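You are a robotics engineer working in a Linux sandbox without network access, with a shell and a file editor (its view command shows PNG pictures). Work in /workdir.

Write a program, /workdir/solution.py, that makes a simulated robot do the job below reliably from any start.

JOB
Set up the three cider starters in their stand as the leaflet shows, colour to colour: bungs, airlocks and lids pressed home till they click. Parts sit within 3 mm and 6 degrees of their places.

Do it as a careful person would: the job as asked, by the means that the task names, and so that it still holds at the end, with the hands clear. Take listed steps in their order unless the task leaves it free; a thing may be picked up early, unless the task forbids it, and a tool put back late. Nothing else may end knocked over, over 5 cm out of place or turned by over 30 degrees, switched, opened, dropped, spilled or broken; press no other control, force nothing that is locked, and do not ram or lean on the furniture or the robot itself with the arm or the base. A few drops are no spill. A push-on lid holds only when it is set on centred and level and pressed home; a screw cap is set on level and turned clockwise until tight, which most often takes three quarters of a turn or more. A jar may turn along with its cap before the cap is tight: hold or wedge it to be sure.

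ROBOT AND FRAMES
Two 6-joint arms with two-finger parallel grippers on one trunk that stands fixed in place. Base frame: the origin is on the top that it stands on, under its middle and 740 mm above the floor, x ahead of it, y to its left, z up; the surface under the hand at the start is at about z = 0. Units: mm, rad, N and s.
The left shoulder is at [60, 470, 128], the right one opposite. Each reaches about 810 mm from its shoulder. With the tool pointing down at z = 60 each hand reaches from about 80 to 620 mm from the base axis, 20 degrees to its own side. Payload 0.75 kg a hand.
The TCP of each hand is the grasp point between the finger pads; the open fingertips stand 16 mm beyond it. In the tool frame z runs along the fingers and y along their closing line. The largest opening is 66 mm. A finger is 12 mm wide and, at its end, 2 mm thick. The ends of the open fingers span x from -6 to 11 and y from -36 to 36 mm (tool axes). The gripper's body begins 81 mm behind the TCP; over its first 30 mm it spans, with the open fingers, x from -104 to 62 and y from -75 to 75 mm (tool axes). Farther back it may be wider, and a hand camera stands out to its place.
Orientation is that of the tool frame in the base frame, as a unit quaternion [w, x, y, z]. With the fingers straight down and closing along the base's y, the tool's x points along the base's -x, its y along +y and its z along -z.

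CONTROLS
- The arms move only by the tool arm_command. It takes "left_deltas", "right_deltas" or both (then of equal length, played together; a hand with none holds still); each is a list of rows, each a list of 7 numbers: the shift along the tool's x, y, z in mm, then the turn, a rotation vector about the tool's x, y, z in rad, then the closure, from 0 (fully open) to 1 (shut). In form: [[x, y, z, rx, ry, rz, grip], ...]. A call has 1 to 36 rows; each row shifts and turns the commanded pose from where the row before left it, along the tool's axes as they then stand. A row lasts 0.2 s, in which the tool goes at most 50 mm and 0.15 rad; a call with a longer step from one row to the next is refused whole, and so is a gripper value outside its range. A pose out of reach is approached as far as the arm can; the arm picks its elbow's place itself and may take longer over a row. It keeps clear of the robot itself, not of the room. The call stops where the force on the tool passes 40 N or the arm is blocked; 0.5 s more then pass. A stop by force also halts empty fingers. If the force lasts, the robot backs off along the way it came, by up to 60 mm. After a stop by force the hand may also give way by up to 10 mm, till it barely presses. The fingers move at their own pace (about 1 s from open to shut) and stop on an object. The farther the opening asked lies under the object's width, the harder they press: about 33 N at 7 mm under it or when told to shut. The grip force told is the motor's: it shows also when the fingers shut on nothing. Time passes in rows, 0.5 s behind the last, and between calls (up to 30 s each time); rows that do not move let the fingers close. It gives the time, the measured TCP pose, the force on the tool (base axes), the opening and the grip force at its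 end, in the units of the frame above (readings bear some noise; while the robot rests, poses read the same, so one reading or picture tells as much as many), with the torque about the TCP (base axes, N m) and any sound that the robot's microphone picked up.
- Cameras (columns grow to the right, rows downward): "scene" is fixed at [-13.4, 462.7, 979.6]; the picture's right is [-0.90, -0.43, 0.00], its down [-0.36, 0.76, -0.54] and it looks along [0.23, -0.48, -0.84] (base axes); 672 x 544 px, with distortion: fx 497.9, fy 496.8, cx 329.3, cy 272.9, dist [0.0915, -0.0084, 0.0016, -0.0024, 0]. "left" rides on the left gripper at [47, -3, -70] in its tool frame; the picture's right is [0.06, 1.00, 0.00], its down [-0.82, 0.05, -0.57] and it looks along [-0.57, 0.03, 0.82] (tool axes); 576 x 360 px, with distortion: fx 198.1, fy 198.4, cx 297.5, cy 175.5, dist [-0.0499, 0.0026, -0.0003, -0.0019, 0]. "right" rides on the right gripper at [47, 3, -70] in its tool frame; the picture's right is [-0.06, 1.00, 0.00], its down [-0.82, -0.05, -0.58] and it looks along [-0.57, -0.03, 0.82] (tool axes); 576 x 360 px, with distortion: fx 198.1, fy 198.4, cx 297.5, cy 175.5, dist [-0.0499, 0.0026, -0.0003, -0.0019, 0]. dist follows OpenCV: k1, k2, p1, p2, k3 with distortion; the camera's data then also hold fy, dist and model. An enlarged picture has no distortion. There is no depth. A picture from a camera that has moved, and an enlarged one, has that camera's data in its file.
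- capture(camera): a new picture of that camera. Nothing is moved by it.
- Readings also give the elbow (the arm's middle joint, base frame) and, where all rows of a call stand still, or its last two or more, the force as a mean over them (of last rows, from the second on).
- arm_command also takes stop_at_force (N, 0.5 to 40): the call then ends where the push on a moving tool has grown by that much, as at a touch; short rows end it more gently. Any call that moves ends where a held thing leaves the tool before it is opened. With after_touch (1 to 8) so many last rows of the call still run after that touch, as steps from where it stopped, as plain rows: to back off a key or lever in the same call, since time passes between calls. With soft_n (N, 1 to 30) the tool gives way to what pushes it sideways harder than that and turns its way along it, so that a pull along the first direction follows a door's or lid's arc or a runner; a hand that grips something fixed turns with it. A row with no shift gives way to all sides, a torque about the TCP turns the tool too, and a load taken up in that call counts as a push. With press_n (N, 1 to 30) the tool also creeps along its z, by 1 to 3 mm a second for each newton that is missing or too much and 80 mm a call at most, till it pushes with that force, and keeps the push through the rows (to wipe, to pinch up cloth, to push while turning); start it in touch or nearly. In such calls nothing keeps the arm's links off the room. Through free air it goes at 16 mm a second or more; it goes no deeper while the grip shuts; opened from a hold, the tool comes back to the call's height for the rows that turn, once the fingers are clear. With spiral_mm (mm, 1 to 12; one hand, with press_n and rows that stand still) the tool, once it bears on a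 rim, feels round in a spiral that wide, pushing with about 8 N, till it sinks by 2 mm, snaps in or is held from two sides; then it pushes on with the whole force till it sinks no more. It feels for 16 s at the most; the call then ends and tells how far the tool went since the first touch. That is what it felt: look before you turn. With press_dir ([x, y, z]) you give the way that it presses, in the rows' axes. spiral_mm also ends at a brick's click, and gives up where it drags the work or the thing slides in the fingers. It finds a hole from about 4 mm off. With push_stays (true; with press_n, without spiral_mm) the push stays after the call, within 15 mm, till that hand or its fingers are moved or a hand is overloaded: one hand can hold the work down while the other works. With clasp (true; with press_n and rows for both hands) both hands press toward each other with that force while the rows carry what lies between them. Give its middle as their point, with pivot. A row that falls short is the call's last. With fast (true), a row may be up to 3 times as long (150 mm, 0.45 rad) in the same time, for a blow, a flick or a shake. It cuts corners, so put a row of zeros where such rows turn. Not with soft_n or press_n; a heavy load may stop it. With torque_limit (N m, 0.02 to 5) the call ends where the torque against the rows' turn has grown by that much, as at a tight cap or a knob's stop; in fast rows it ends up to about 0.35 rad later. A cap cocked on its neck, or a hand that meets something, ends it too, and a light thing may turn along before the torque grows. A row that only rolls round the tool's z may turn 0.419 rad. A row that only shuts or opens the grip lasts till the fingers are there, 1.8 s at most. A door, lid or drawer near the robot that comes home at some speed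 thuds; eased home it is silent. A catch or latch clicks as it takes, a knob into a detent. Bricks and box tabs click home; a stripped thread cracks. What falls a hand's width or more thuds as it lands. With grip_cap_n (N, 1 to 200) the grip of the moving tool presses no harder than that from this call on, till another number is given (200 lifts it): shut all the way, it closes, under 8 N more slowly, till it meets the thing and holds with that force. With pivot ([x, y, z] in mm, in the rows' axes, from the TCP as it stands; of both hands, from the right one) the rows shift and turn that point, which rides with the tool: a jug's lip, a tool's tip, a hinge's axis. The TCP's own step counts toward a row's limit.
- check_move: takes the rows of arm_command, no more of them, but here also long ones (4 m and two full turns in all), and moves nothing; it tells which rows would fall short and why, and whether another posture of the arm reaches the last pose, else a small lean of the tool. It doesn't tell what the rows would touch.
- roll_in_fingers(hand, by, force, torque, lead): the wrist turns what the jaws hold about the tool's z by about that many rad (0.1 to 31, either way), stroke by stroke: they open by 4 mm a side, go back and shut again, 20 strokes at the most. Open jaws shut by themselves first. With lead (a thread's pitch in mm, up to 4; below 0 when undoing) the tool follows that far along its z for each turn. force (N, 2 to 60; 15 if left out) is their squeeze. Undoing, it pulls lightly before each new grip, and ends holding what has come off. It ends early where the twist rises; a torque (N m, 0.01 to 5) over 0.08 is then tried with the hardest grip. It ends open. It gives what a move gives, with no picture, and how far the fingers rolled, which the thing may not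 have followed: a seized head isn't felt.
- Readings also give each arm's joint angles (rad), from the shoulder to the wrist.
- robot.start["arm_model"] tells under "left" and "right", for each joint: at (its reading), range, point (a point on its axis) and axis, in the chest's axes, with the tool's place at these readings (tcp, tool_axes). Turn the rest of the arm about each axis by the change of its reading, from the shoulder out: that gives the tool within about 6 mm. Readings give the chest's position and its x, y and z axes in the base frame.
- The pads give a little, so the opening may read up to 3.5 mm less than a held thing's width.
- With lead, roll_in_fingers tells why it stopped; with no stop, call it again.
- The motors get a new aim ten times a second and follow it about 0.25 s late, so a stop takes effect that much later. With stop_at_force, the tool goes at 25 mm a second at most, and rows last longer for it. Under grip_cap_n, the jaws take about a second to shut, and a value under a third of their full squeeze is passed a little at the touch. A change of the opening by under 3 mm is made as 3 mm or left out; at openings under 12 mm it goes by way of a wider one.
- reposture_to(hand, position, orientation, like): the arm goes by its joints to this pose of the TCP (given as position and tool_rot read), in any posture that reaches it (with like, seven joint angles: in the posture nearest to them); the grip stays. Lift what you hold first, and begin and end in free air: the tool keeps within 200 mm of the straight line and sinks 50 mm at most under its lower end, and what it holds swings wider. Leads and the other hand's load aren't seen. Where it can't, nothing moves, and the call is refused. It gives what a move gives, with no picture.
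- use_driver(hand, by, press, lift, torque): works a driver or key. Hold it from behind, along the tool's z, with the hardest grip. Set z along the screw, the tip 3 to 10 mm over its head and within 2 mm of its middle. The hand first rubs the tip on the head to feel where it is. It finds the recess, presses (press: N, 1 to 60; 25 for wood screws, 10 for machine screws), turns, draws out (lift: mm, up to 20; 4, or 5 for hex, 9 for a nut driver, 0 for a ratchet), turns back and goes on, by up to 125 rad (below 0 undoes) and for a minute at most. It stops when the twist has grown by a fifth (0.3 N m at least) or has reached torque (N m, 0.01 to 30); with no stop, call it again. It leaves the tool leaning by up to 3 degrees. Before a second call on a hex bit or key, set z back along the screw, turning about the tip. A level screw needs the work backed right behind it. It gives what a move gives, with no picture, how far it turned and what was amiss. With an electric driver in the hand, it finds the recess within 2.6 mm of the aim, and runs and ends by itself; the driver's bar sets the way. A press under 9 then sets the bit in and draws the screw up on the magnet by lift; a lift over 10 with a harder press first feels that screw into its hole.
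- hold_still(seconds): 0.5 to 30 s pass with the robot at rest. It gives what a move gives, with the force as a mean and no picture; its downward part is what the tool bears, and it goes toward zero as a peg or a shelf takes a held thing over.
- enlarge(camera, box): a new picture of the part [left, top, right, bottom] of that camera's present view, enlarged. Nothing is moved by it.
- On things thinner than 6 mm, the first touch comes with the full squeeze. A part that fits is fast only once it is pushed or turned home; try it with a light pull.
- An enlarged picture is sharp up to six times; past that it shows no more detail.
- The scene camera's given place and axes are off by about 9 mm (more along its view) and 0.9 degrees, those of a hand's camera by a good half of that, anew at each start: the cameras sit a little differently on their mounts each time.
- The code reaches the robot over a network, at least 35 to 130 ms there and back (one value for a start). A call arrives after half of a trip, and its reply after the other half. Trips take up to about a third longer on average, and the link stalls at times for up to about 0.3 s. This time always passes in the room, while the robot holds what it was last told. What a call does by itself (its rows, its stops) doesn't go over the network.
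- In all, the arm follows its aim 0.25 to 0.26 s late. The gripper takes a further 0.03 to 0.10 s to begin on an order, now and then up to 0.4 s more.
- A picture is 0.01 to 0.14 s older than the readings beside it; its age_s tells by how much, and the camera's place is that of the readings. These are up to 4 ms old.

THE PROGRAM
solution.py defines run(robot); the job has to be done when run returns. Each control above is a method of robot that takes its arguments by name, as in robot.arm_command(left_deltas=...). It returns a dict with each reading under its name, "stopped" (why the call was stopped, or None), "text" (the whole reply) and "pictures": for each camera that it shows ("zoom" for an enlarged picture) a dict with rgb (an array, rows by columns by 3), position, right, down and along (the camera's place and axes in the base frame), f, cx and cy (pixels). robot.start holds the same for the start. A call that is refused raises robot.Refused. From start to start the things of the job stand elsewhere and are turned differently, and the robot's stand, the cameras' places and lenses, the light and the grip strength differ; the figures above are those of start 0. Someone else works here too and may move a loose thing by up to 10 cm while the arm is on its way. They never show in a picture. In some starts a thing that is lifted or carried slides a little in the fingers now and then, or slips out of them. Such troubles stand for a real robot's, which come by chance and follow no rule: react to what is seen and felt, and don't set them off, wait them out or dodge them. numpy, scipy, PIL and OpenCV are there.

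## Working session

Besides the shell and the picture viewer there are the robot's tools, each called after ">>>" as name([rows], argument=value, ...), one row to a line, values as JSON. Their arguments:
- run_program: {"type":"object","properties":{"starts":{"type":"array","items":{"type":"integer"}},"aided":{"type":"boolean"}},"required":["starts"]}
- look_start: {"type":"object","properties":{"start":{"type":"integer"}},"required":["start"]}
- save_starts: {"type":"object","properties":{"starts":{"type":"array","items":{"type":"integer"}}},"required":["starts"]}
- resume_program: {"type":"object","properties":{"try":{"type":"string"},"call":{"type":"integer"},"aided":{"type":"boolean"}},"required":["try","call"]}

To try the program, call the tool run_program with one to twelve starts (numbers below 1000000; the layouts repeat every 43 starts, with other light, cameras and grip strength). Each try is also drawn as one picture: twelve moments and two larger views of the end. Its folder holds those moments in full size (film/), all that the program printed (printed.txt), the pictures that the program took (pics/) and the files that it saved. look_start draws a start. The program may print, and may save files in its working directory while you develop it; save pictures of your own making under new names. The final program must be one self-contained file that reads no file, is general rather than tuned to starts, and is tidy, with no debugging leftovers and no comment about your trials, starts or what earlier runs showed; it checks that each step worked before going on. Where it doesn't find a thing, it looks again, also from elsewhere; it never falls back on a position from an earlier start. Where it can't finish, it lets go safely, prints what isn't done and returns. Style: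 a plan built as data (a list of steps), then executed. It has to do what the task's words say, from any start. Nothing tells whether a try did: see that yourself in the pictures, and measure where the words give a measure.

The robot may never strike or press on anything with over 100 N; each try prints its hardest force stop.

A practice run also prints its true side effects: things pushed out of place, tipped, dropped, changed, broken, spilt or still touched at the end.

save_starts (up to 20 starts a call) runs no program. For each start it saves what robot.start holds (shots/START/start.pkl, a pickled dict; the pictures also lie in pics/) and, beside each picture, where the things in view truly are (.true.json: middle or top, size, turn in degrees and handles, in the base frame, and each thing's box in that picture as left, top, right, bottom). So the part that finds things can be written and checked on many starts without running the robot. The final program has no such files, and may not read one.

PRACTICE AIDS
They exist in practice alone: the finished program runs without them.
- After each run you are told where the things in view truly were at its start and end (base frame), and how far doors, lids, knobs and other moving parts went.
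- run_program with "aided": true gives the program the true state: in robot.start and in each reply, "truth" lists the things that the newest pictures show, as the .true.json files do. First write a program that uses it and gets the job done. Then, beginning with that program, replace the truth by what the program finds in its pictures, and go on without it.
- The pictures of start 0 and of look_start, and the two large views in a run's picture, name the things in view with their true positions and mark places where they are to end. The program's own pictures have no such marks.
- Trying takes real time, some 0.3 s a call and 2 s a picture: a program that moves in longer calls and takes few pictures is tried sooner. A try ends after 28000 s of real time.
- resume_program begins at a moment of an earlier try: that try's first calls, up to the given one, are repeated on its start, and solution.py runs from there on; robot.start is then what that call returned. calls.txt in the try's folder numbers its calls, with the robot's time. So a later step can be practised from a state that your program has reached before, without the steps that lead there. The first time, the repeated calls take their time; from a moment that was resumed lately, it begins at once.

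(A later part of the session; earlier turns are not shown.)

>>> run_program(starts=[43,44,46,47,48,50,52,53,54,56,58,60], aided=true)

```text
start 43: the program ran to its end; ended at 1020 s after 879 calls; force stops 0; side effects: none; picture: runs/025_start43/film.png
truly, at the start (base frame, mm): bottle stand middle [218.0, -155.0, 16.0], turned -159.0 degrees; yellow starter bottle middle [405.0, 260.0, 61.0], turned -155.0 degrees; float bell middle [454.0, -4.0, 17.0], turned -93.0 degrees; green starter bottle middle [469.0, 162.0, 61.0], turned -68.0 degrees; float bell middle [337.0, -383.0, 17.0], turned 102.0 degrees; red starter bottle middle [89.0, 295.0, 61.0], turned -153.0 degrees; float bell middle [258.0, -553.0, 17.0], turned -107.0 degrees; yellow bung middle [410.0, 55.0, 13.0], turned -137.0 degrees; yellow airlock middle [484.0, -462.0, 17.0], turned 35.0 degrees; yellow airlock lid middle [245.0, -493.0, 6.0], turned -7.0 degrees; green bung middle [219.0, 162.0, 13.0], turned 51.0 degrees; green airlock middle [436.0, -223.0, 17.0], turned -120.0 degrees; green airlock lid middle [260.0, -310.0, 6.0], turned 55.0 degrees; red bung middle [246.0, 93.0, 13.0], turned -117.0 degrees; red airlock middle [269.0, -421.0, 17.0], turned -20.0 degrees; red airlock lid middle [137.0, -338.0, 6.0], turned -44.0 degrees
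truly, at the end (base frame, mm): bottle stand middle [217.0, -156.0, 16.0], turned -158.0 degrees; yellow starter bottle middle [308.0, -125.0, 69.0], turned -112.0 degrees; float bell middle [308.0, -125.0, 165.0], turned -96.0 degrees; green starter bottle middle [218.0, -160.0, 69.0], turned 7.0 degrees; float bell middle [219.0, -161.0, 165.0], turned 173.0 degrees; red starter bottle middle [129.0, -195.0, 69.0], turned -136.0 degrees; yellow bung middle [308.0, -125.0, 131.0], turned -135.0 degrees; yellow airlock middle [308.0, -125.0, 157.0], turned -90.0 degrees; yellow airlock lid middle [308.0, -125.0, 189.0], turned -52.0 degrees; green bung middle [218.0, -160.0, 131.0], turned 52.0 degrees; green airlock middle [218.0, -160.0, 157.0], turned -92.0 degrees; green airlock lid middle [218.0, -160.0, 189.0], turned -25.0 degrees; red bung middle [129.0, -195.0, 131.0], turned -106.0 degrees; red airlock middle [129.0, -195.0, 157.0], turned -86.0 degrees; red airlock lid middle [129.0, -195.0, 189.0], turned -49.0 degrees; airlock holder middle [390.0, -400.0, 13.0], turned -90.0 degrees
gauge [-5.3 -2. ] -0.23 err [0.7 0.1 0.9 0.3 0.2 0.7 0.8 0.8 0.5 0.7 0.2 0.7 0.5 0.7 0.3 0.7]  [] walls [ 736.  624. -828.] holder [ 396. -396.] leaflet [544. -92.]
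All three starters are set up.
calls 879 t 1020.1

start 44: the program ran to its end; ended at 1085 s after 935 calls; force stops 0; side effects: none; picture: runs/025_start44/film.png
truly, at the start (base frame, mm): bottle stand middle [427.0, 84.0, 16.0], turned 104.0 degrees; yellow starter bottle middle [202.0, 440.0, 61.0], turned -108.0 degrees; float bell middle [193.0, -158.0, 17.0], turned -31.0 degrees; green starter bottle middle [482.0, 324.0, 61.0], turned -84.0 degrees; float bell middle [254.0, -162.0, 17.0], turned 93.0 degrees; red starter bottle middle [217.0, 177.0, 61.0], turned -77.0 degrees; float bell middle [116.0, -181.0, 17.0], turned 76.0 degrees; yellow bung middle [267.0, 265.0, 13.0], turned 164.0 degrees; yellow airlock middle [277.0, -68.0, 17.0], turned -121.0 degrees; yellow airlock lid middle [192.0, -17.0, 6.0], turned 139.0 degrees; green bung middle [218.0, 96.0, 13.0], turned 91.0 degrees; green airlock middle [189.0, -378.0, 17.0], turned -56.0 degrees; green airlock lid middle [502.0, -236.0, 6.0], turned -14.0 degrees; red bung middle [331.0, 324.0, 13.0], turned -106.0 degrees; red airlock middle [333.0, -428.0, 17.0], turned 73.0 degrees; red airlock lid middle [339.0, -183.0, 6.0], turned 134.0 degrees
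truly, at the end (base frame, mm): bottle stand middle [426.0, 84.0, 16.0], turned 104.0 degrees; yellow starter bottle middle [447.0, -10.0, 69.0], turned -20.0 degrees; float bell middle [397.0, 175.0, 165.0], turned 10.0 degrees; green starter bottle middle [421.0, 84.0, 69.0], turned -110.0 degrees; red starter bottle middle [398.0, 175.0, 69.0], turned -141.0 degrees; yellow bung middle [447.0, -10.0, 131.0], turned -85.0 degrees; yellow airlock middle [447.0, -10.0, 157.0], turned -122.0 degrees; yellow airlock lid middle [447.0, -10.0, 189.0], turned -168.0 degrees; green bung middle [421.0, 84.0, 131.0], turned 109.0 degrees; green airlock middle [421.0, 84.0, 157.0], turned 43.0 degrees; green airlock lid middle [421.0, 84.0, 189.0], turned 82.0 degrees; red bung middle [398.0, 175.0, 131.0], turned -133.0 degrees; red airlock middle [398.0, 175.0, 157.0], turned -139.0 degrees; red airlock lid middle [398.0, 175.0, 189.0], turned -119.0 degrees; airlock holder middle [440.0, -250.0, 13.0], turned -90.0 degrees
gauge [-5.8  1.2] 0.33 err [0.5 0.5 0.2 0.8 0.2 0.2 0.3 0.4 0.3 0.5 0.2 0.3 0.5 0.3 0.2 0.6]  [] walls [ 788.  772. -676.] holder [ 444. -252.] leaflet [560.  24.]
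Trouble: stopped in row 11 (left hand): the held thing left the tool
Trouble: the red bottle slid in the fingers
Trouble: the green airlock has been moved
All three starters are set up.
calls 935 t 1085.4

start 46: the program ran to its end; ended at 1105 s after 929 calls; force stops 0; side effects: none; picture: runs/025_start46/film.png
truly, at the start (base frame, mm): bottle stand middle [383.0, 128.0, 16.0], turned -90.0 degrees; yellow starter bottle middle [512.0, 353.0, 61.0], turned -78.0 degrees; float bell middle [463.0, 58.0, 17.0], turned 143.0 degrees; green starter bottle middle [321.0, 586.0, 61.0], turned 124.0 degrees; float bell middle [615.0, -60.0, 17.0], turned -23.0 degrees; red starter bottle middle [599.0, 569.0, 61.0], turned -122.0 degrees; float bell middle [510.0, -177.0, 17.0], turned 35.0 degrees; yellow bung middle [89.0, 332.0, 13.0], turned -25.0 degrees; yellow airlock middle [500.0, -19.0, 17.0], turned 156.0 degrees; yellow airlock lid middle [209.0, 69.0, 6.0], turned 110.0 degrees; green bung middle [270.0, 179.0, 13.0], turned 88.0 degrees; green airlock middle [149.0, -77.0, 17.0], turned 48.0 degrees; green airlock lid middle [279.0, -188.0, 6.0], turned 108.0 degrees; red bung middle [362.0, 466.0, 13.0], turned 134.0 degrees; red airlock middle [183.0, -163.0, 17.0], turned 166.0 degrees; red airlock lid middle [267.0, -26.0, 6.0], turned 102.0 degrees
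truly, at the end (base frame, mm): bottle stand middle [382.0, 128.0, 16.0], turned -90.0 degrees; yellow starter bottle middle [386.0, 223.0, 69.0], turned -107.0 degrees; green starter bottle middle [385.0, 128.0, 69.0], turned 17.0 degrees; float bell middle [386.0, 127.0, 165.0], turned -82.0 degrees; red starter bottle middle [386.0, 34.0, 69.0], turned 164.0 degrees; yellow bung middle [386.0, 223.0, 131.0], turned 69.0 degrees; yellow airlock middle [386.0, 223.0, 157.0], turned 178.0 degrees; yellow airlock lid middle [386.0, 223.0, 189.0], turned 152.0 degrees; green bung middle [385.0, 128.0, 131.0], turned 103.0 degrees; green airlock middle [385.0, 128.0, 157.0], turned -142.0 degrees; green airlock lid middle [385.0, 128.0, 189.0], turned 135.0 degrees; red bung middle [386.0, 34.0, 131.0], turned 78.0 degrees; red airlock middle [386.0, 34.0, 157.0], turned -154.0 degrees; red airlock lid middle [386.0, 34.0, 189.0], turned 109.0 degrees; airlock holder middle [440.0, -150.0, 13.0], turned -90.0 degrees; leaflet middle [668.0, 224.0, 133.0], turned -91.0 degrees
gauge [-1.6  1. ] 0.16 err [1.1 1.1 1.1 0.3 0.2 0.5 0.8 0.2 0.3 0.9 1.  0.4 0.1 1.  0.1 0.4]  [] walls [ 780.  876. -572.] holder [ 440. -152.] leaflet [576. 224.]
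Trouble: the bell slid in the fingers
Trouble: the bell slid in the fingers
All three starters are set up.
calls 929 t 1105.1

start 47: the program ran to its end; ended at 878 s after 835 calls; force stops 0; side effects: none; picture: runs/025_start47/film.png
truly, at the start (base frame, mm): bottle stand middle [381.0, 190.0, 16.0], turned 82.0 degrees; yellow starter bottle middle [442.0, 533.0, 61.0], turned -147.0 degrees; float bell middle [201.0, 161.0, 17.0], turned 42.0 degrees; green starter bottle middle [477.0, 397.0, 61.0], turned -5.0 degrees; float bell middle [264.0, -175.0, 17.0], turned -33.0 degrees; red starter bottle middle [502.0, 220.0, 61.0], turned 162.0 degrees; float bell middle [496.0, 134.0, 17.0], turned 160.0 degrees; yellow bung middle [282.0, 570.0, 13.0], turned 175.0 degrees; yellow airlock middle [458.0, -25.0, 17.0], turned -62.0 degrees; yellow airlock lid middle [369.0, -20.0, 6.0], turned -67.0 degrees; green bung middle [215.0, 245.0, 13.0], turned 14.0 degrees; green airlock middle [224.0, -18.0, 17.0], turned -2.0 degrees; green airlock lid middle [260.0, 136.0, 6.0], turned -87.0 degrees; red bung middle [311.0, 430.0, 13.0], turned -170.0 degrees; red airlock middle [457.0, -336.0, 17.0], turned 133.0 degrees; red airlock lid middle [324.0, -134.0, 6.0], turned -82.0 degrees
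truly, at the end (base frame, mm): bottle stand middle [381.0, 191.0, 16.0], turned 82.0 degrees; yellow starter bottle middle [363.0, 98.0, 69.0], turned 160.0 degrees; green starter bottle middle [376.0, 192.0, 69.0], turned -62.0 degrees; float bell middle [391.0, 285.0, 165.0], turned -18.0 degrees; red starter bottle middle [389.0, 286.0, 69.0], turned 164.0 degrees; yellow bung middle [363.0, 98.0, 131.0], turned 105.0 degrees; yellow airlock middle [363.0, 98.0, 157.0], turned -95.0 degrees; yellow airlock lid middle [363.0, 98.0, 189.0], turned -76.0 degrees; green bung middle [376.0, 192.0, 131.0], turned 27.0 degrees; green airlock middle [376.0, 192.0, 157.0], turned 167.0 degrees; green airlock lid middle [376.0, 192.0, 189.0], turned -66.0 degrees; red bung middle [389.0, 286.0, 131.0], turned 163.0 degrees; red airlock middle [389.0, 286.0, 157.0], turned 110.0 degrees; red airlock lid middle [389.0, 286.0, 189.0], turned -46.0 degrees; airlock holder middle [440.0, -150.0, 13.0], turned -90.0 degrees
gauge [ 0.8 -0.7] 0.35 err [0.5 0.3 1.2 0.3 0.4 0.3 0.6 0.6 1.5 0.3 0.5 0.5 0.4 0.5 0.2 0.8]  [] walls [ 780.  872. -572.] holder [ 436. -152.] leaflet [584. 140.]
Trouble: the bell is not where it was
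Trouble: the left hand would have to turn too far
Trouble: the bell slid in the fingers
Trouble: no clear way for the left arm
All three starters are set up.
calls 835 t 877.8

start 48: the program ran to its end; ended at 1078 s after 852 calls; force stops 2, the hardest at 46 N; side effects: starter eater bell is still touched; picture: runs/025_start48/film.png
truly, at the start (base frame, mm): bottle stand middle [375.0, 86.0, 16.0], turned -90.0 degrees; yellow starter bottle middle [214.0, 419.0, 61.0], turned -145.0 degrees; float bell middle [514.0, -202.0, 17.0], turned 19.0 degrees; green starter bottle middle [472.0, 308.0, 61.0], turned -142.0 degrees; float bell middle [283.0, -296.0, 17.0], turned 11.0 degrees; red starter bottle middle [178.0, 143.0, 61.0], turned -163.0 degrees; float bell middle [247.0, -371.0, 17.0], turned 163.0 degrees; yellow bung middle [325.0, 401.0, 13.0], turned -43.0 degrees; yellow airlock middle [349.0, -118.0, 17.0], turned 50.0 degrees; yellow airlock lid middle [514.0, -116.0, 6.0], turned -179.0 degrees; green bung middle [526.0, 470.0, 13.0], turned -120.0 degrees; green airlock middle [344.0, -206.0, 17.0], turned -104.0 degrees; green airlock lid middle [231.0, -37.0, 6.0], turned 58.0 degrees; red bung middle [469.0, 409.0, 13.0], turned 77.0 degrees; red airlock middle [488.0, 19.0, 17.0], turned -21.0 degrees; red airlock lid middle [317.0, -449.0, 6.0], turned -131.0 degrees
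truly, at the end (base frame, mm): bottle stand middle [374.0, 86.0, 16.0], turned -90.0 degrees; yellow starter bottle middle [378.0, 181.0, 69.0], turned -58.0 degrees; green starter bottle middle [378.0, 85.0, 69.0], turned 155.0 degrees; float bell middle [377.0, 84.0, 165.0], turned 133.0 degrees; red starter bottle middle [378.0, -9.0, 69.0], turned -151.0 degrees; float bell middle [377.0, -8.0, 250.0], turned -42.0 degrees; yellow airlock middle [378.0, 181.0, 157.0], turned -153.0 degrees; yellow airlock lid middle [514.0, -116.0, 6.0], turned -179.0 degrees; green bung middle [378.0, 85.0, 131.0], turned -173.0 degrees; green airlock middle [378.0, 85.0, 157.0], turned -140.0 degrees; green airlock lid middle [231.0, -37.0, 6.0], turned 58.0 degrees; red bung middle [378.0, -9.0, 131.0], turned 163.0 degrees; red airlock middle [378.0, -9.0, 157.0], turned 136.0 degrees; red airlock lid middle [317.0, -449.0, 6.0], turned -131.0 degrees; leaflet middle [670.0, -16.0, 133.0], turned -90.0 degrees; airlock holder middle [440.0, -250.0, 13.0], turned -90.0 degrees
gauge [-2.9  1. ] -0.1 err [0.4 0.6 0.7 1.  1.5 0.9 0.8 0.4 0.2 0.8 0.8 0.5 0.3 0.3 1.2 0.2]  [] walls [ 784.  772. -672.] holder [ 444. -252.] leaflet [580. -20.]
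Trouble: stopped in row 24 (left hand): the force on the tool passed its limit at 40 N (the readings are from after the stop)
Trouble: the bell is not where it was
Trouble: the left hand would have to turn too far
Trouble: stopped in row 25 (right hand): the force on the tool passed its limit at 46 N (the readings are from after the stop)
Trouble: the bell slid in the fingers
Trouble: the red airlock is out of sight
Trouble: the red airlock is out of sight
Trouble: the red airlock is out of sight
Trouble: the red airlock is out of sight
Trouble: no way to put the bell down
ABORT
calls 852 t 1077.7

start 50: the program ran to its end; ended at 1341 s after 1102 calls; force stops 1, the hardest at 43 N; side effects: none; picture: runs/025_start50/film.png
truly, at the start (base frame, mm): bottle stand middle [364.0, 39.0, 16.0], turned -88.0 degrees; yellow starter bottle middle [476.0, 218.0, 61.0], turned 89.0 degrees; float bell middle [518.0, -40.0, 17.0], turned -70.0 degrees; green starter bottle middle [497.0, 341.0, 61.0], turned -91.0 degrees; float bell middle [272.0, -420.0, 17.0], turned 46.0 degrees; red starter bottle middle [485.0, 92.0, 61.0], turned 31.0 degrees; float bell middle [252.0, -74.0, 17.0], turned 63.0 degrees; yellow bung middle [365.0, 401.0, 13.0], turned 55.0 degrees; yellow airlock middle [467.0, -23.0, 17.0], turned -97.0 degrees; yellow airlock lid middle [524.0, -286.0, 6.0], turned -30.0 degrees; green bung middle [237.0, 299.0, 13.0], turned -52.0 degrees; green airlock middle [222.0, -338.0, 17.0], turned 105.0 degrees; green airlock lid middle [206.0, 157.0, 6.0], turned -32.0 degrees; red bung middle [526.0, 438.0, 13.0], turned -98.0 degrees; red airlock middle [476.0, -110.0, 17.0], turned 103.0 degrees; red airlock lid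 middle [252.0, 0.0, 6.0], turned 107.0 degrees
truly, at the end (base frame, mm): bottle stand middle [363.0, 39.0, 16.0], turned -88.0 degrees; yellow starter bottle middle [363.0, 135.0, 69.0], turned 46.0 degrees; green starter bottle middle [366.0, 40.0, 69.0], turned -152.0 degrees; red starter bottle middle [370.0, -56.0, 69.0], turned 18.0 degrees; float bell middle [367.0, 41.0, 165.0], turned 78.0 degrees; yellow bung middle [363.0, 135.0, 131.0], turned 26.0 degrees; yellow airlock middle [363.0, 135.0, 157.0], turned -144.0 degrees; yellow airlock lid middle [363.0, 135.0, 189.0], turned 58.0 degrees; green bung middle [366.0, 40.0, 131.0], turned -70.0 degrees; green airlock middle [366.0, 40.0, 157.0], turned -151.0 degrees; green airlock lid middle [366.0, 40.0, 189.0], turned -169.0 degrees; red bung middle [370.0, -56.0, 131.0], turned -149.0 degrees; red airlock middle [370.0, -56.0, 157.0], turned -118.0 degrees; red airlock lid middle [370.0, -56.0, 189.0], turned 79.0 degrees; airlock holder middle [440.0, -250.0, 13.0], turned -90.0 degrees
gauge [-3.5 -0.7] 0.54 err [1.4 0.9 1.2 0.4 1.1 0.8 0.7 1.  0.8 1.3 0.7 1.  1.5 0.2 0.4 0.6]  [] walls [ 784.  768. -676.] holder [ 440. -256.] leaflet [584.  32.]
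Trouble: stopped in row 22 (right hand): the force on the tool passed its limit at 43 N (the readings are from after the stop)
Trouble: the red airlock does not sit as it should
Trouble: the bell is not where it was
Trouble: the bell does not go in
Trouble: the bell slid in the fingers
Trouble: the right hand would have to turn too far
Trouble: the bell is out of sight
All three starters are set up.
calls 1102 t 1340.9

start 52: the program ran to its end; ended at 1343 s after 690 calls; force stops 0; side effects: none; picture: runs/025_start52/film.png
truly, at the start (base frame, mm): bottle stand middle [361.0, 171.0, 16.0], turned -92.0 degrees; yellow starter bottle middle [560.0, 554.0, 61.0], turned 34.0 degrees; float bell middle [233.0, 33.0, 17.0], turned -164.0 degrees; green starter bottle middle [498.0, 117.0, 61.0], turned 58.0 degrees; float bell middle [411.0, -25.0, 17.0], turned -161.0 degrees; red starter bottle middle [475.0, 263.0, 61.0], turned 174.0 degrees; float bell middle [296.0, -16.0, 17.0], turned -79.0 degrees; yellow bung middle [235.0, 216.0, 13.0], turned 99.0 degrees; yellow airlock middle [543.0, -196.0, 17.0], turned -63.0 degrees; yellow airlock lid middle [227.0, -176.0, 6.0], turned 39.0 degrees; green bung middle [263.0, 457.0, 13.0], turned 32.0 degrees; green airlock middle [487.0, -9.0, 17.0], turned 26.0 degrees; green airlock lid middle [367.0, -124.0, 6.0], turned -141.0 degrees; red bung middle [514.0, 407.0, 13.0], turned -75.0 degrees; red airlock middle [348.0, -220.0, 17.0], turned -98.0 degrees; red airlock lid middle [172.0, -326.0, 6.0], turned 125.0 degrees
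truly, at the end (base frame, mm): bottle stand middle [361.0, 171.0, 16.0], turned -92.0 degrees; yellow starter bottle middle [367.0, 267.0, 69.0], turned -10.0 degrees; float bell middle [233.0, 33.0, 17.0], turned -164.0 degrees; green starter bottle middle [511.0, -27.0, 27.0], turned 131.0 degrees; float bell middle [411.0, -25.0, 17.0], turned -161.0 degrees; red starter bottle middle [361.0, 75.0, 69.0], turned 157.0 degrees; float bell middle [296.0, -16.0, 17.0], turned -79.0 degrees; yellow bung middle [235.0, 216.0, 13.0], turned 99.0 degrees; yellow airlock middle [543.0, -196.0, 17.0], turned -63.0 degrees; yellow airlock lid middle [227.0, -176.0, 6.0], turned 39.0 degrees; green bung middle [263.0, 457.0, 13.0], turned 32.0 degrees; green airlock middle [545.0, -78.0, 17.0], turned -17.0 degrees; green airlock lid middle [367.0, -124.0, 6.0], turned -141.0 degrees; red bung middle [514.0, 407.0, 13.0], turned -75.0 degrees; red airlock middle [348.0, -220.0, 17.0], turned -98.0 degrees; red airlock lid middle [172.0, -326.0, 6.0], turned 125.0 degrees
gauge [-2.1  0.7] -0.69 err [0.8 0.3 0.9 0.7 0.4 0.1 0.3 0.4 0.4 0.2 0.4 0.1 0.3 0.5 0.2 0.2]  [] walls [ 788.  880. -564.] holder [ 444. -144.] leaflet [572. 128.]
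Trouble: stopped in row 4 (left hand): the held thing left the tool
Trouble: the green bottle is nowhere to be seen
Trouble: the green bottle is nowhere to be seen
Trouble: the green bottle is nowhere to be seen
Trouble: the green bottle is nowhere to be seen
Trouble: the green bottle is nowhere to be seen
Trouble: the green bottle is nowhere to be seen
Trouble: the green bottle is nowhere to be seen
Trouble: the green bottle is nowhere to be seen
Trouble: the green bottle is nowhere to be seen
ABORT
calls 690 t 1342.9

start 53: the program ran to its end; ended at 1280 s after 1042 calls; force stops 1, the hardest at 54 N; side effects: none; picture: runs/025_start53/film.png
truly, at the start (base frame, mm): bottle stand middle [308.0, 69.0, 16.0], turned 179.0 degrees; yellow starter bottle middle [557.0, 329.0, 61.0], turned 89.0 degrees; float bell middle [343.0, -214.0, 17.0], turned -173.0 degrees; green starter bottle middle [263.0, 374.0, 61.0], turned -121.0 degrees; float bell middle [363.0, -274.0, 17.0], turned -43.0 degrees; red starter bottle middle [415.0, 422.0, 61.0], turned -100.0 degrees; float bell middle [176.0, -8.0, 17.0], turned -93.0 degrees; yellow bung middle [274.0, 505.0, 13.0], turned -32.0 degrees; yellow airlock middle [378.0, -396.0, 17.0], turned -115.0 degrees; yellow airlock lid middle [254.0, -204.0, 6.0], turned -36.0 degrees; green bung middle [120.0, 202.0, 13.0], turned 151.0 degrees; green airlock middle [357.0, -63.0, 17.0], turned -24.0 degrees; green airlock lid middle [353.0, -148.0, 6.0], turned -89.0 degrees; red bung middle [219.0, 276.0, 13.0], turned 29.0 degrees; red airlock middle [312.0, -302.0, 17.0], turned -85.0 degrees; red airlock lid middle [164.0, -295.0, 6.0], turned 134.0 degrees
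truly, at the end (base frame, mm): bottle stand middle [306.0, 70.0, 16.0], turned 180.0 degrees; yellow starter bottle middle [400.0, 66.0, 69.0], turned 45.0 degrees; float bell middle [306.0, 67.0, 165.0], turned -15.0 degrees; green starter bottle middle [306.0, 66.0, 69.0], turned -27.0 degrees; float bell middle [211.0, 67.0, 165.0], turned 117.0 degrees; red starter bottle middle [211.0, 66.0, 69.0], turned -158.0 degrees; float bell middle [401.0, 68.0, 165.0], turned 153.0 degrees; yellow bung middle [400.0, 66.0, 131.0], turned -6.0 degrees; yellow airlock middle [400.0, 66.0, 157.0], turned -104.0 degrees; yellow airlock lid middle [400.0, 66.0, 189.0], turned -166.0 degrees; green bung middle [306.0, 66.0, 131.0], turned 162.0 degrees; green airlock middle [306.0, 66.0, 157.0], turned -90.0 degrees; green airlock lid middle [306.0, 66.0, 189.0], turned 46.0 degrees; red bung middle [211.0, 66.0, 131.0], turned 15.0 degrees; red airlock middle [211.0, 66.0, 157.0], turned -136.0 degrees; red airlock lid middle [211.0, 66.0, 189.0], turned 20.0 degrees
gauge [-5.3  1.9] -0.24 err [0.3 0.5 0.7 0.3 0.4 0.4 0.4 0.7 0.3 0.2 0.6 0.4 0.4 0.8 0.1 0.8]  [] walls [ 788.  772. -668.] holder [ 444. -248.] leaflet [540.  -8.]
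Trouble: the green bottle does not sit as it should
Trouble: the green bottle does not sit as it should
Trouble: the green bottle is nowhere to be seen
Trouble: the green bottle is not where it was
Trouble: the yellow bung is not where it was
Trouble: stopped in row 23 (right hand): the force on the tool passed its limit at 54 N (the readings are from after the stop)
Trouble: the bell slid in the fingers
Trouble: the bell is out of sight
All three starters are set up.
calls 1042 t 1279.8

start 54: the program ran to its end; ended at 1040 s after 916 calls; force stops 0; side effects: none; picture: runs/025_start54/film.png
truly, at the start (base frame, mm): bottle stand middle [380.0, 150.0, 16.0], turned -90.0 degrees; yellow starter bottle middle [293.0, 445.0, 61.0], turned 175.0 degrees; float bell middle [539.0, -148.0, 17.0], turned 122.0 degrees; green starter bottle middle [582.0, 479.0, 61.0], turned -169.0 degrees; float bell middle [531.0, -256.0, 17.0], turned -6.0 degrees; red starter bottle middle [488.0, 180.0, 61.0], turned -92.0 degrees; float bell middle [196.0, -219.0, 17.0], turned -8.0 degrees; yellow bung middle [247.0, 138.0, 13.0], turned -157.0 degrees; yellow airlock middle [480.0, -162.0, 17.0], turned -86.0 degrees; yellow airlock lid middle [125.0, -153.0, 6.0], turned 54.0 degrees; green bung middle [274.0, 248.0, 13.0], turned -25.0 degrees; green airlock middle [118.0, -17.0, 17.0], turned -15.0 degrees; green airlock lid middle [282.0, 29.0, 6.0], turned 85.0 degrees; red bung middle [303.0, 595.0, 13.0], turned -175.0 degrees; red airlock middle [511.0, -11.0, 17.0], turned 87.0 degrees; red airlock lid middle [150.0, 119.0, 6.0], turned -121.0 degrees
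truly, at the end (base frame, mm): bottle stand middle [380.0, 150.0, 16.0], turned -90.0 degrees; yellow starter bottle middle [383.0, 246.0, 69.0], turned 146.0 degrees; green starter bottle middle [383.0, 150.0, 69.0], turned 148.0 degrees; float bell middle [383.0, 54.0, 165.0], turned 3.0 degrees; red starter bottle middle [383.0, 55.0, 69.0], turned -110.0 degrees; yellow bung middle [383.0, 246.0, 131.0], turned -135.0 degrees; yellow airlock middle [383.0, 246.0, 157.0], turned 104.0 degrees; yellow airlock lid middle [383.0, 246.0, 189.0], turned 102.0 degrees; green bung middle [383.0, 150.0, 131.0], turned -28.0 degrees; green airlock middle [383.0, 150.0, 157.0], turned 167.0 degrees; green airlock lid middle [383.0, 150.0, 189.0], turned 95.0 degrees; red bung middle [383.0, 55.0, 131.0], turned 104.0 degrees; red airlock middle [383.0, 55.0, 157.0], turned -99.0 degrees; red airlock lid middle [383.0, 55.0, 189.0], turned -92.0 degrees; airlock holder middle [440.0, -150.0, 13.0], turned -90.0 degrees
gauge [ 0.5 -2.1] -0.16 err [0.6 1.2 0.8 0.1 0.3 0.5 1.  0.4 0.2 0.2 0.8 1.2 0.6 0.4 0.5 0.3]  [] walls [ 780.  876. -568.] holder [ 440. -148.] leaflet [580. 132.]
Trouble: the yellow airlock is not where it was
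Trouble: the yellow airlock does not sit as it should
All three starters are set up.
calls 916 t 1039.5

start 56: the program ran to its end; ended at 1069 s after 965 calls; force stops 0; side effects: none; picture: runs/025_start56/film.png
truly, at the start (base frame, mm): bottle stand middle [247.0, 120.0, 16.0], turned -11.0 degrees; yellow starter bottle middle [501.0, 274.0, 61.0], turned -103.0 degrees; float bell middle [220.0, -21.0, 17.0], turned -164.0 degrees; green starter bottle middle [396.0, 599.0, 61.0], turned -81.0 degrees; float bell middle [534.0, -232.0, 17.0], turned 167.0 degrees; red starter bottle middle [628.0, 393.0, 61.0], turned 123.0 degrees; float bell middle [509.0, -130.0, 17.0], turned -122.0 degrees; yellow bung middle [418.0, 251.0, 13.0], turned 29.0 degrees; yellow airlock middle [290.0, -131.0, 17.0], turned 79.0 degrees; yellow airlock lid middle [291.0, -254.0, 6.0], turned -21.0 degrees; green bung middle [189.0, 442.0, 13.0], turned -104.0 degrees; green airlock middle [302.0, -19.0, 17.0], turned 1.0 degrees; green airlock lid middle [460.0, -346.0, 6.0], turned -124.0 degrees; red bung middle [327.0, 434.0, 13.0], turned -175.0 degrees; red airlock middle [435.0, -28.0, 17.0], turned 55.0 degrees; red airlock lid middle [149.0, -266.0, 6.0], turned 109.0 degrees
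truly, at the end (base frame, mm): bottle stand middle [247.0, 120.0, 16.0], turned -11.0 degrees; yellow starter bottle middle [154.0, 142.0, 69.0], turned -148.0 degrees; green starter bottle middle [248.0, 125.0, 69.0], turned -130.0 degrees; float bell middle [341.0, 106.0, 165.0], turned 165.0 degrees; red starter bottle middle [340.0, 106.0, 69.0], turned 78.0 degrees; float bell middle [249.0, 123.0, 165.0], turned -51.0 degrees; yellow bung middle [154.0, 142.0, 131.0], turned -8.0 degrees; yellow airlock middle [154.0, 142.0, 157.0], turned -72.0 degrees; yellow airlock lid middle [154.0, 142.0, 189.0], turned 149.0 degrees; green bung middle [248.0, 125.0, 131.0], turned -95.0 degrees; green airlock middle [248.0, 125.0, 157.0], turned 103.0 degrees; green airlock lid middle [248.0, 125.0, 189.0], turned 83.0 degrees; red bung middle [340.0, 106.0, 131.0], turned 136.0 degrees; red airlock middle [340.0, 106.0, 157.0], turned -80.0 degrees; red airlock lid middle [340.0, 106.0, 189.0], turned -130.0 degrees; airlock holder middle [440.0, -200.0, 13.0], turned -90.0 degrees
gauge [-7.1  2.2] -0.06 err [0.2 0.4 0.5 0.2 0.3 0.3 0.5 0.5 0.4 0.8 0.4 0.2 0.3 0.6 0.4 0.3]  [] walls [ 788.  824. -620.] holder [ 448. -204.] leaflet [592. -28.]
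Trouble: the left arm cannot get there
Trouble: the bell slid in the fingers
All three starters are set up.
calls 965 t 1069.3

start 58: the program ran to its end; ended at 1017 s after 890 calls; force stops 0; side effects: none; picture: runs/025_start58/film.png
truly, at the start (base frame, mm): bottle stand middle [401.0, 101.0, 16.0], turned -116.0 degrees; yellow starter bottle middle [609.0, 372.0, 61.0], turned 52.0 degrees; float bell middle [180.0, -264.0, 17.0], turned 109.0 degrees; green starter bottle middle [350.0, 325.0, 61.0], turned 114.0 degrees; float bell middle [202.0, -321.0, 17.0], turned 138.0 degrees; red starter bottle middle [140.0, 304.0, 61.0], turned -16.0 degrees; float bell middle [225.0, -391.0, 17.0], turned -150.0 degrees; yellow bung middle [528.0, 335.0, 13.0], turned 54.0 degrees; yellow airlock middle [410.0, -409.0, 17.0], turned -32.0 degrees; yellow airlock lid middle [343.0, -260.0, 6.0], turned 62.0 degrees; green bung middle [211.0, 108.0, 13.0], turned 67.0 degrees; green airlock middle [360.0, -112.0, 17.0], turned 92.0 degrees; green airlock lid middle [104.0, -140.0, 6.0], turned -137.0 degrees; red bung middle [382.0, 461.0, 13.0], turned 61.0 degrees; red airlock middle [593.0, -291.0, 17.0], turned 146.0 degrees; red airlock lid middle [235.0, 37.0, 6.0], turned -76.0 degrees
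truly, at the end (base frame, mm): bottle stand middle [400.0, 101.0, 16.0], turned -116.0 degrees; yellow starter bottle middle [445.0, 185.0, 69.0], turned 21.0 degrees; green starter bottle middle [404.0, 100.0, 69.0], turned 45.0 degrees; float bell middle [362.0, 13.0, 165.0], turned 12.0 degrees; red starter bottle middle [362.0, 14.0, 69.0], turned -159.0 degrees; yellow bung middle [445.0, 185.0, 131.0], turned 34.0 degrees; yellow airlock middle [445.0, 185.0, 157.0], turned -156.0 degrees; yellow airlock lid middle [445.0, 185.0, 189.0], turned 169.0 degrees; green bung middle [404.0, 100.0, 131.0], turned 85.0 degrees; green airlock middle [404.0, 100.0, 157.0], turned -58.0 degrees; green airlock lid middle [404.0, 100.0, 189.0], turned -84.0 degrees; red bung middle [362.0, 14.0, 131.0], turned 0.0 degrees; red airlock middle [362.0, 14.0, 157.0], turned -89.0 degrees; red airlock lid middle [362.0, 14.0, 189.0], turned -178.0 degrees; airlock holder middle [440.0, -250.0, 13.0], turned -90.0 degrees
gauge [ 2.3 -1.6] -0.22 err [1.4 0.9 0.5 0.2 0.6 0.4 0.5 0.7 1.3 0.8 0.6 0.3 0.6 1.2 0.8 0.6]  [] walls [ 780.  776. -668.] holder [ 440. -248.] leaflet [584.  96.]
Trouble: the green airlock is not where it was
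Trouble: the red lid slid in the fingers
All three starters are set up.
calls 890 t 1016.8

start 60: the program ran to its end; ended at 1197 s after 1053 calls; force stops 2, the hardest at 49 N; side effects: none; picture: runs/025_start60/film.png
truly, at the start (base frame, mm): bottle stand middle [403.0, 1.0, 16.0], turned -96.0 degrees; yellow starter bottle middle [344.0, 404.0, 61.0], turned -164.0 degrees; float bell middle [531.0, -220.0, 17.0], turned -37.0 degrees; green starter bottle middle [435.0, 422.0, 61.0], turned -2.0 degrees; float bell middle [268.0, 10.0, 17.0], turned -91.0 degrees; red starter bottle middle [233.0, 201.0, 61.0], turned 117.0 degrees; float bell middle [505.0, -63.0, 17.0], turned 27.0 degrees; yellow bung middle [431.0, 355.0, 13.0], turned 158.0 degrees; yellow airlock middle [532.0, -369.0, 17.0], turned 113.0 degrees; yellow airlock lid middle [335.0, -236.0, 6.0], turned -81.0 degrees; green bung middle [514.0, 207.0, 13.0], turned 135.0 degrees; green airlock middle [261.0, -83.0, 17.0], turned 93.0 degrees; green airlock lid middle [196.0, -303.0, 6.0], turned 67.0 degrees; red bung middle [220.0, 93.0, 13.0], turned 2.0 degrees; red airlock middle [305.0, -482.0, 17.0], turned -178.0 degrees; red airlock lid middle [504.0, -141.0, 6.0], turned -6.0 degrees
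truly, at the end (base frame, mm): bottle stand middle [403.0, 1.0, 16.0], turned -96.0 degrees; yellow starter bottle middle [416.0, 96.0, 69.0], turned 121.0 degrees; green starter bottle middle [407.0, 2.0, 69.0], turned 85.0 degrees; float bell middle [415.0, 96.0, 165.0], turned -73.0 degrees; red starter bottle middle [396.0, -95.0, 69.0], turned -145.0 degrees; yellow bung middle [416.0, 96.0, 131.0], turned 132.0 degrees; yellow airlock middle [416.0, 96.0, 157.0], turned 142.0 degrees; yellow airlock lid middle [416.0, 96.0, 189.0], turned -75.0 degrees; green bung middle [407.0, 2.0, 131.0], turned 98.0 degrees; green airlock middle [407.0, 2.0, 157.0], turned -126.0 degrees; green airlock lid middle [407.0, 2.0, 189.0], turned -157.0 degrees; red bung middle [396.0, -95.0, 131.0], turned -17.0 degrees; red airlock middle [396.0, -95.0, 157.0], turned -134.0 degrees; red airlock lid middle [396.0, -95.0, 189.0], turned 22.0 degrees; airlock holder middle [440.0, -300.0, 13.0], turned -90.0 degrees
gauge [6.1 0.6] 0.52 err [ 0.3  0.8  0.4  0.6  0.3  0.3 18.6  0.8  0.9  0.2  0.4  0.2  0.5  0.   0.7  0.3] BAD ['yellow airlock'] walls [ 776.  716. -724.] holder [ 432. -304.] leaflet [580. -32.]
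Trouble: stopped in row 4 (left hand): the held thing left the tool
Trouble: the yellow airlock does not sit as it should
Trouble: the yellow airlock does not sit as it should
Trouble: the right arm cannot get there
Trouble: stopped in row 18 (right hand): the force on the tool passed its limit at 49 N (the readings are from after the stop)
Trouble: the bell slid in the fingers
Trouble: the yellow lid is not where it was
All three starters are set up.
calls 1053 t 1196.9
```

```bash
cd /workdir; ls -la runs/025*/log.pkl | awk '{print $5,$9}' | head -3; for s in 48 50 53 60; do echo "== $s"; grep -n -B7 -A3 "passed its limit" runs/025_start$s/trace.txt | grep -v RECOVER | cut -c1-210 | head -34; done
```

```text
18959703 runs/025_start43/log.pkl
25069915 runs/025_start44/log.pkl
19385740 runs/025_start46/log.pkl
== 48
285- 626 t 767   see_held bell sup 1.00/1.00 w 21.0 dG [-0.2 -0.   0.3] [ 1.  1. -0.] est-true [1.  0.4 1.6] tilt 2/1 true [377.  84. 247.]
286- 628 t 767   see_starter green airlock sup 0.78/0.78 moved [1.7 1.6 0.7] est-true [0.5 1.6 0.8] tilt 0/0 true [378.  85. 157.]
287- 631 t 771     descend 45 miss [-0.4  0.3 -0.2] [-0.  -0.3  0. ]
288- 632 t 772     sink 6.0 push 0 off [ 0.2  0.1 39.6] [-0.1 -0.3  0.1] Fz 4.6 
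289- 633 t 773     sink 6.0 push 0 off [ 0.8  0.2 35.3] [-0.  -0.3  0.1] Fz 4.8 
290- 634 t 774     sink 6.0 push 0 off [ 0.6  0.6 28.8] [ 0.1 -0.   0.2] Fz 5.9 
291- 635 t 774   see_held bell sup 0.60/0.86 w 21.0 dG [  4.5  -1.1 -12.4] [  2. -34.  -1.] est-true [-4.5  5.9 12.5] tilt 34/2 true [379.  87. 193.]
292: 637 t 780     !! left stopped in row 24 (left hand): the force on the tool passed its limit at 40 N (the readings are from after the stop); the commanded pose is now the measured one None F [9.3, -13.2, 11
294- 641 t 785 PUT bell green True left lean 12 -20
295- 643 t 794   at left [431. 381.  75.] q [-0.24  0.42  1.55  0.01  1.54 -0.2 ] miss [ 1.4  0.3 -1.9]
296- 645 t 794   see_held bell sup 0.12/0.59 w 20.2 dG [0. 0. 0.] [0. 0. 0.] est-true [-0.9 -0.5  3.3] tilt 0/46 true [420. 381.  67.]
--
362- 786 t1000     descend 45 miss [-0.3 -0.4  0.8] [ 0.5  0.  -0.1]
363- 787 t1001     sink 6.0 push 0 off [-1.2  0.3 41.8] [ 0.2 -0.2  0.3] Fz 4.9 
364- 788 t1002     sink 6.0 push 0 off [-0.5  0.1 38. ] [ 0.1 -0.2  0.4] Fz 4.0 
365- 789 t1002     sink 6.0 push 0 off [-0.2  0.  33.7] [-0.  -0.2  0.2] Fz 4.7 
366- 790 t1003     sink 4.7 push 0 off [-0.2 -0.1 30.4] [-0. -0.  0.] Fz 4.2 
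367- 791 t1004     sink 1.4 push 0 off [ 0.2 -0.2 28.6] [-0.  -0.1  0.1] Fz 4.8 
368- 792 t1004   see_held bell sup 0.62/0.83 w 20.8 dG [-0.4  0.1 -3.2] [ -1. -25.   0.] est-true [-1.3 -1.   4.2] tilt 25/1 true [377. -10. 192.]
369: 794 t1011     !! right stopped in row 25 (right hand): the force on the tool passed its limit at 46 N (the readings are from after the stop); the commanded pose is now the measured one None F [-1.7, -1.2, 
371- 798 t1017 PUT bell red True right lean 25 -1
372- 800 t1027   at right [ 264. -151.   86.] q [ 1.    0.18  1.83 -0.    1.17 -0.05] miss [-0.4  1.5 -2.9]
373- 802 t1027   see_held bell sup 0.25/0.87 w 20.2 dG [  2.8  -0.1 -15.2] [-0. 84. -1.] est-true [0.1 1.  1.4] tilt 84/89 true [ 255. -161.   83.]
== 50
292- 655 t 791   see_held bell sup 1.00/1.00 w 20.7 dG [ 0.3 -0.  -0.4] [ 0. -1. -0.] est-true [-0.6 -1.1  2.4] tilt 1/0 true [368. -56. 248.]
293- 657 t 791   see_starter red airlock sup 0.86/0.86 moved [0.2 0.3 1.1] est-true [ 0.2 -0.9  2.5] tilt 0/0 true [370. -56. 157.]
294- 660 t 794     descend 45 miss [-0.5  0.4  0.7] [-0.1  0.1 -0.1]
295- 661 t 795     sink 6.0 push 0 off [-0.9  0.1 38.8] [-0.1 -0.1  0.2] Fz 6.2 
296- 662 t 796     sink 6.0 push 0 off [-0.5  0.4 31.8] [-0.  -0.1 -0. ] Fz 6.4 
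297- 663 t 797     sink 2.8 push 0 off [-0.6  0.1 27.9] [-0.1 -0.   0. ] Fz 6.1 
298- 664 t 797   see_held bell sup 0.77/0.93 w 20.7 dG [ 1.5  0.2 -5.2] [  0. -19.  -0.] est-true [-1.8 -2.9  6.3] tilt 19/0 true [370. -56. 194.]
299: 666 t 803     !! right stopped in row 22 (right hand): the force on the tool passed its limit at 43 N (the readings are from after the stop); the commanded pose is now the measured one None F [-10.2, -13.3
301- 670 t 809 PUT bell red True right lean 12 -8
302- 673 t 821   at right [372. -66. 266.] q [0.91 0.54 0.66 0.05 1.79 2.71] miss [ 1.4  0.6 -1.4]
303- 675 t 821   see_held bell sup 0.27/1.00 w 19.9 dG [0. 0. 0.] [0. 0. 0.] est-true [-1.5 -5.5 -4.8] tilt 0/52 true [373. -51. 256.]
== 53
358- 776 t 985   see_held bell sup 1.00/1.00 w 21.1 dG [-0.1 -0.2  0.2] [-0.  0.  0.] est-true [ 0.2  1.2 -0.4] tilt 1/0 true [212.  65. 250.]
359- 778 t 985   see_starter red airlock sup 0.78/0.78 moved [ 0.7 -0.2 -0.5] est-true [ 0.9  0.3 -0.6] tilt 0/0 true [211.  65. 157.]
360- 783 t 990     descend 45 miss [-0.1  0.   0.2] [ 0.1 -0.1  0.1]
361- 784 t 991     sink 6.0 push 0 off [ 0.1  0.1 39.9] [0.2 0.1 0. ] Fz 4.9 
362- 785 t 992     sink 6.0 push 0 off [ 0.2 -0.  34.6] [0.  0.1 0. ] Fz 4.5 
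363- 786 t 992     sink 5.6 push 0 off [ 0.2  0.  29.3] [-0.   0.1 -0. ] Fz 4.2 
364- 787 t 992   see_held bell sup 0.65/0.86 w 21.1 dG [ 0.2  0.1 -1.9] [ -1. -18.   0.] est-true [ 0.7 -0.6  1.3] tilt 18/1 true [211.  65. 194.]
365: 789 t 998     !! right stopped in row 23 (right hand): the force on the tool passed its limit at 54 N (the readings are from after the stop); the commanded pose is now the measured one None F [0.8, -0.7, 3
367- 793 t1002 PUT bell red True right lean 25 8
368- 795 t1010   at right [142. -36.  94.] q [ 1.37  0.27  1.68  0.03  1.11 -0.18] miss [ 2.3 -1.2  1.1]
369- 797 t1010   see_held bell sup 0.37/1.00 w 20.1 dG [  3.4  -0.1 -13.1] [ 0. 46. -1.] est-true [0.7 0.8 0.9] tilt 47/49 true [136. -46.  84.]
== 60
202- 475 t 562     sink 1.0 push 7 off [ -0.8   5.4 -11.5] [ 1.5  0.4 -0.1] Fz 3.5 
203- 476 t 563     sink 1.0 push 10 off [ -1.3   9.  -19.7] [ 2.5  0.4 -0.5] Fz 4.6 
204- 477 t 564     sink 1.0 push 14 off [ -1.8   9.6 -23. ] [ 2.5  0.2 -0.4] Fz 19.0 
205- 478 t 565     sink 1.0 push 18 off [ -2.1  10.  -23.2] [ 2.2 -0.4 -0.4] Fz 29.2 
206- 479 t 566     sink 1.0 push 21 off [ -2.1  10.  -23.2] [ 2.3 -0.5 -0.5] Fz 22.9 
207- 480 t 567     sink 1.0 push 25 off [ -1.9  10.  -23.2] [ 2.4 -0.7 -0.5] Fz 35.9 
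208- 481 t 568     sink 1.0 push 30 off [ -2.1  10.  -23.4] [ 2.8 -1.1 -0.7] Fz 37.4 
209: 482 t 569     !! left stopped in row 2 (left hand): the force on the tool passed its limit at 45 N (the readings are from after the stop); the commanded pose is now the measured one None F [-1.7, 0.4, -0.1
210- 487 t 574   see_starter yellow airlock sup 0.28/0.28 moved [0. 0. 0.] est-true [153.   31.4   0. ] tilt 90/90 true [263.  65.  17.]
212- 489 t 575 SEARCH yellow airlock
--
327- 722 t 833     descend 45 miss [-0.   0.5 -0.5] [ 0.1  0.2 -0.2]
328- 723 t 834     sink 6.0 push 0 off [ 0.7 -0.8 38.4] [ 0.1  0.1 -0.1] Fz 6.7 
329- 724 t 834     sink 6.0 push 0 off [-0.2 -0.  32.8] [0.1 0.2 0.1] Fz 5.0 
330- 725 t 835     sink 3.8 push 0 off [-0.3  0.9 31.5] [ 0.2 -0.   0. ] Fz 6.1 
331- 726 t 836     sink 2.5 push 0 off [-0.5  0.8 30.1] [0.2 0.1 0.1] Fz 5.4 
332- 727 t 837     sink 1.1 push 0 off [-0.8 -0.  28.4] [0.  0.1 0.1] Fz 6.4 
333- 728 t 837   see_held bell sup 0.61/0.79 w 20.5 dG [ 0.   0.4 -4. ] [  2. -29.  -1.] est-true [-2.5 -0.8  5.4] tilt 29/1 true [406.   2. 192.]
334: 730 t 842     !! right stopped in row 18 (right hand): the force on the tool passed its limit at 49 N (the readings are from after the stop); the commanded pose is now the measured one None F [4.7, 4.9, 4.
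336- 734 t 847 PUT bell green True right lean 25 -5
337- 736 t 858   at right [ 430. -478.   87.] q [-0.06  0.18  1.82  0.11  1.16 -0.06] miss [0.8 3.4 1.5]
338- 738 t 858   see_held bell sup 1.00/1.00 w 20.5 dG [-4.8 -0.2  7.6] [-3.  6.  0.] est-true [0.4 0.5 1.7] tilt 7/8 true [ 435. -472.   64.]
```

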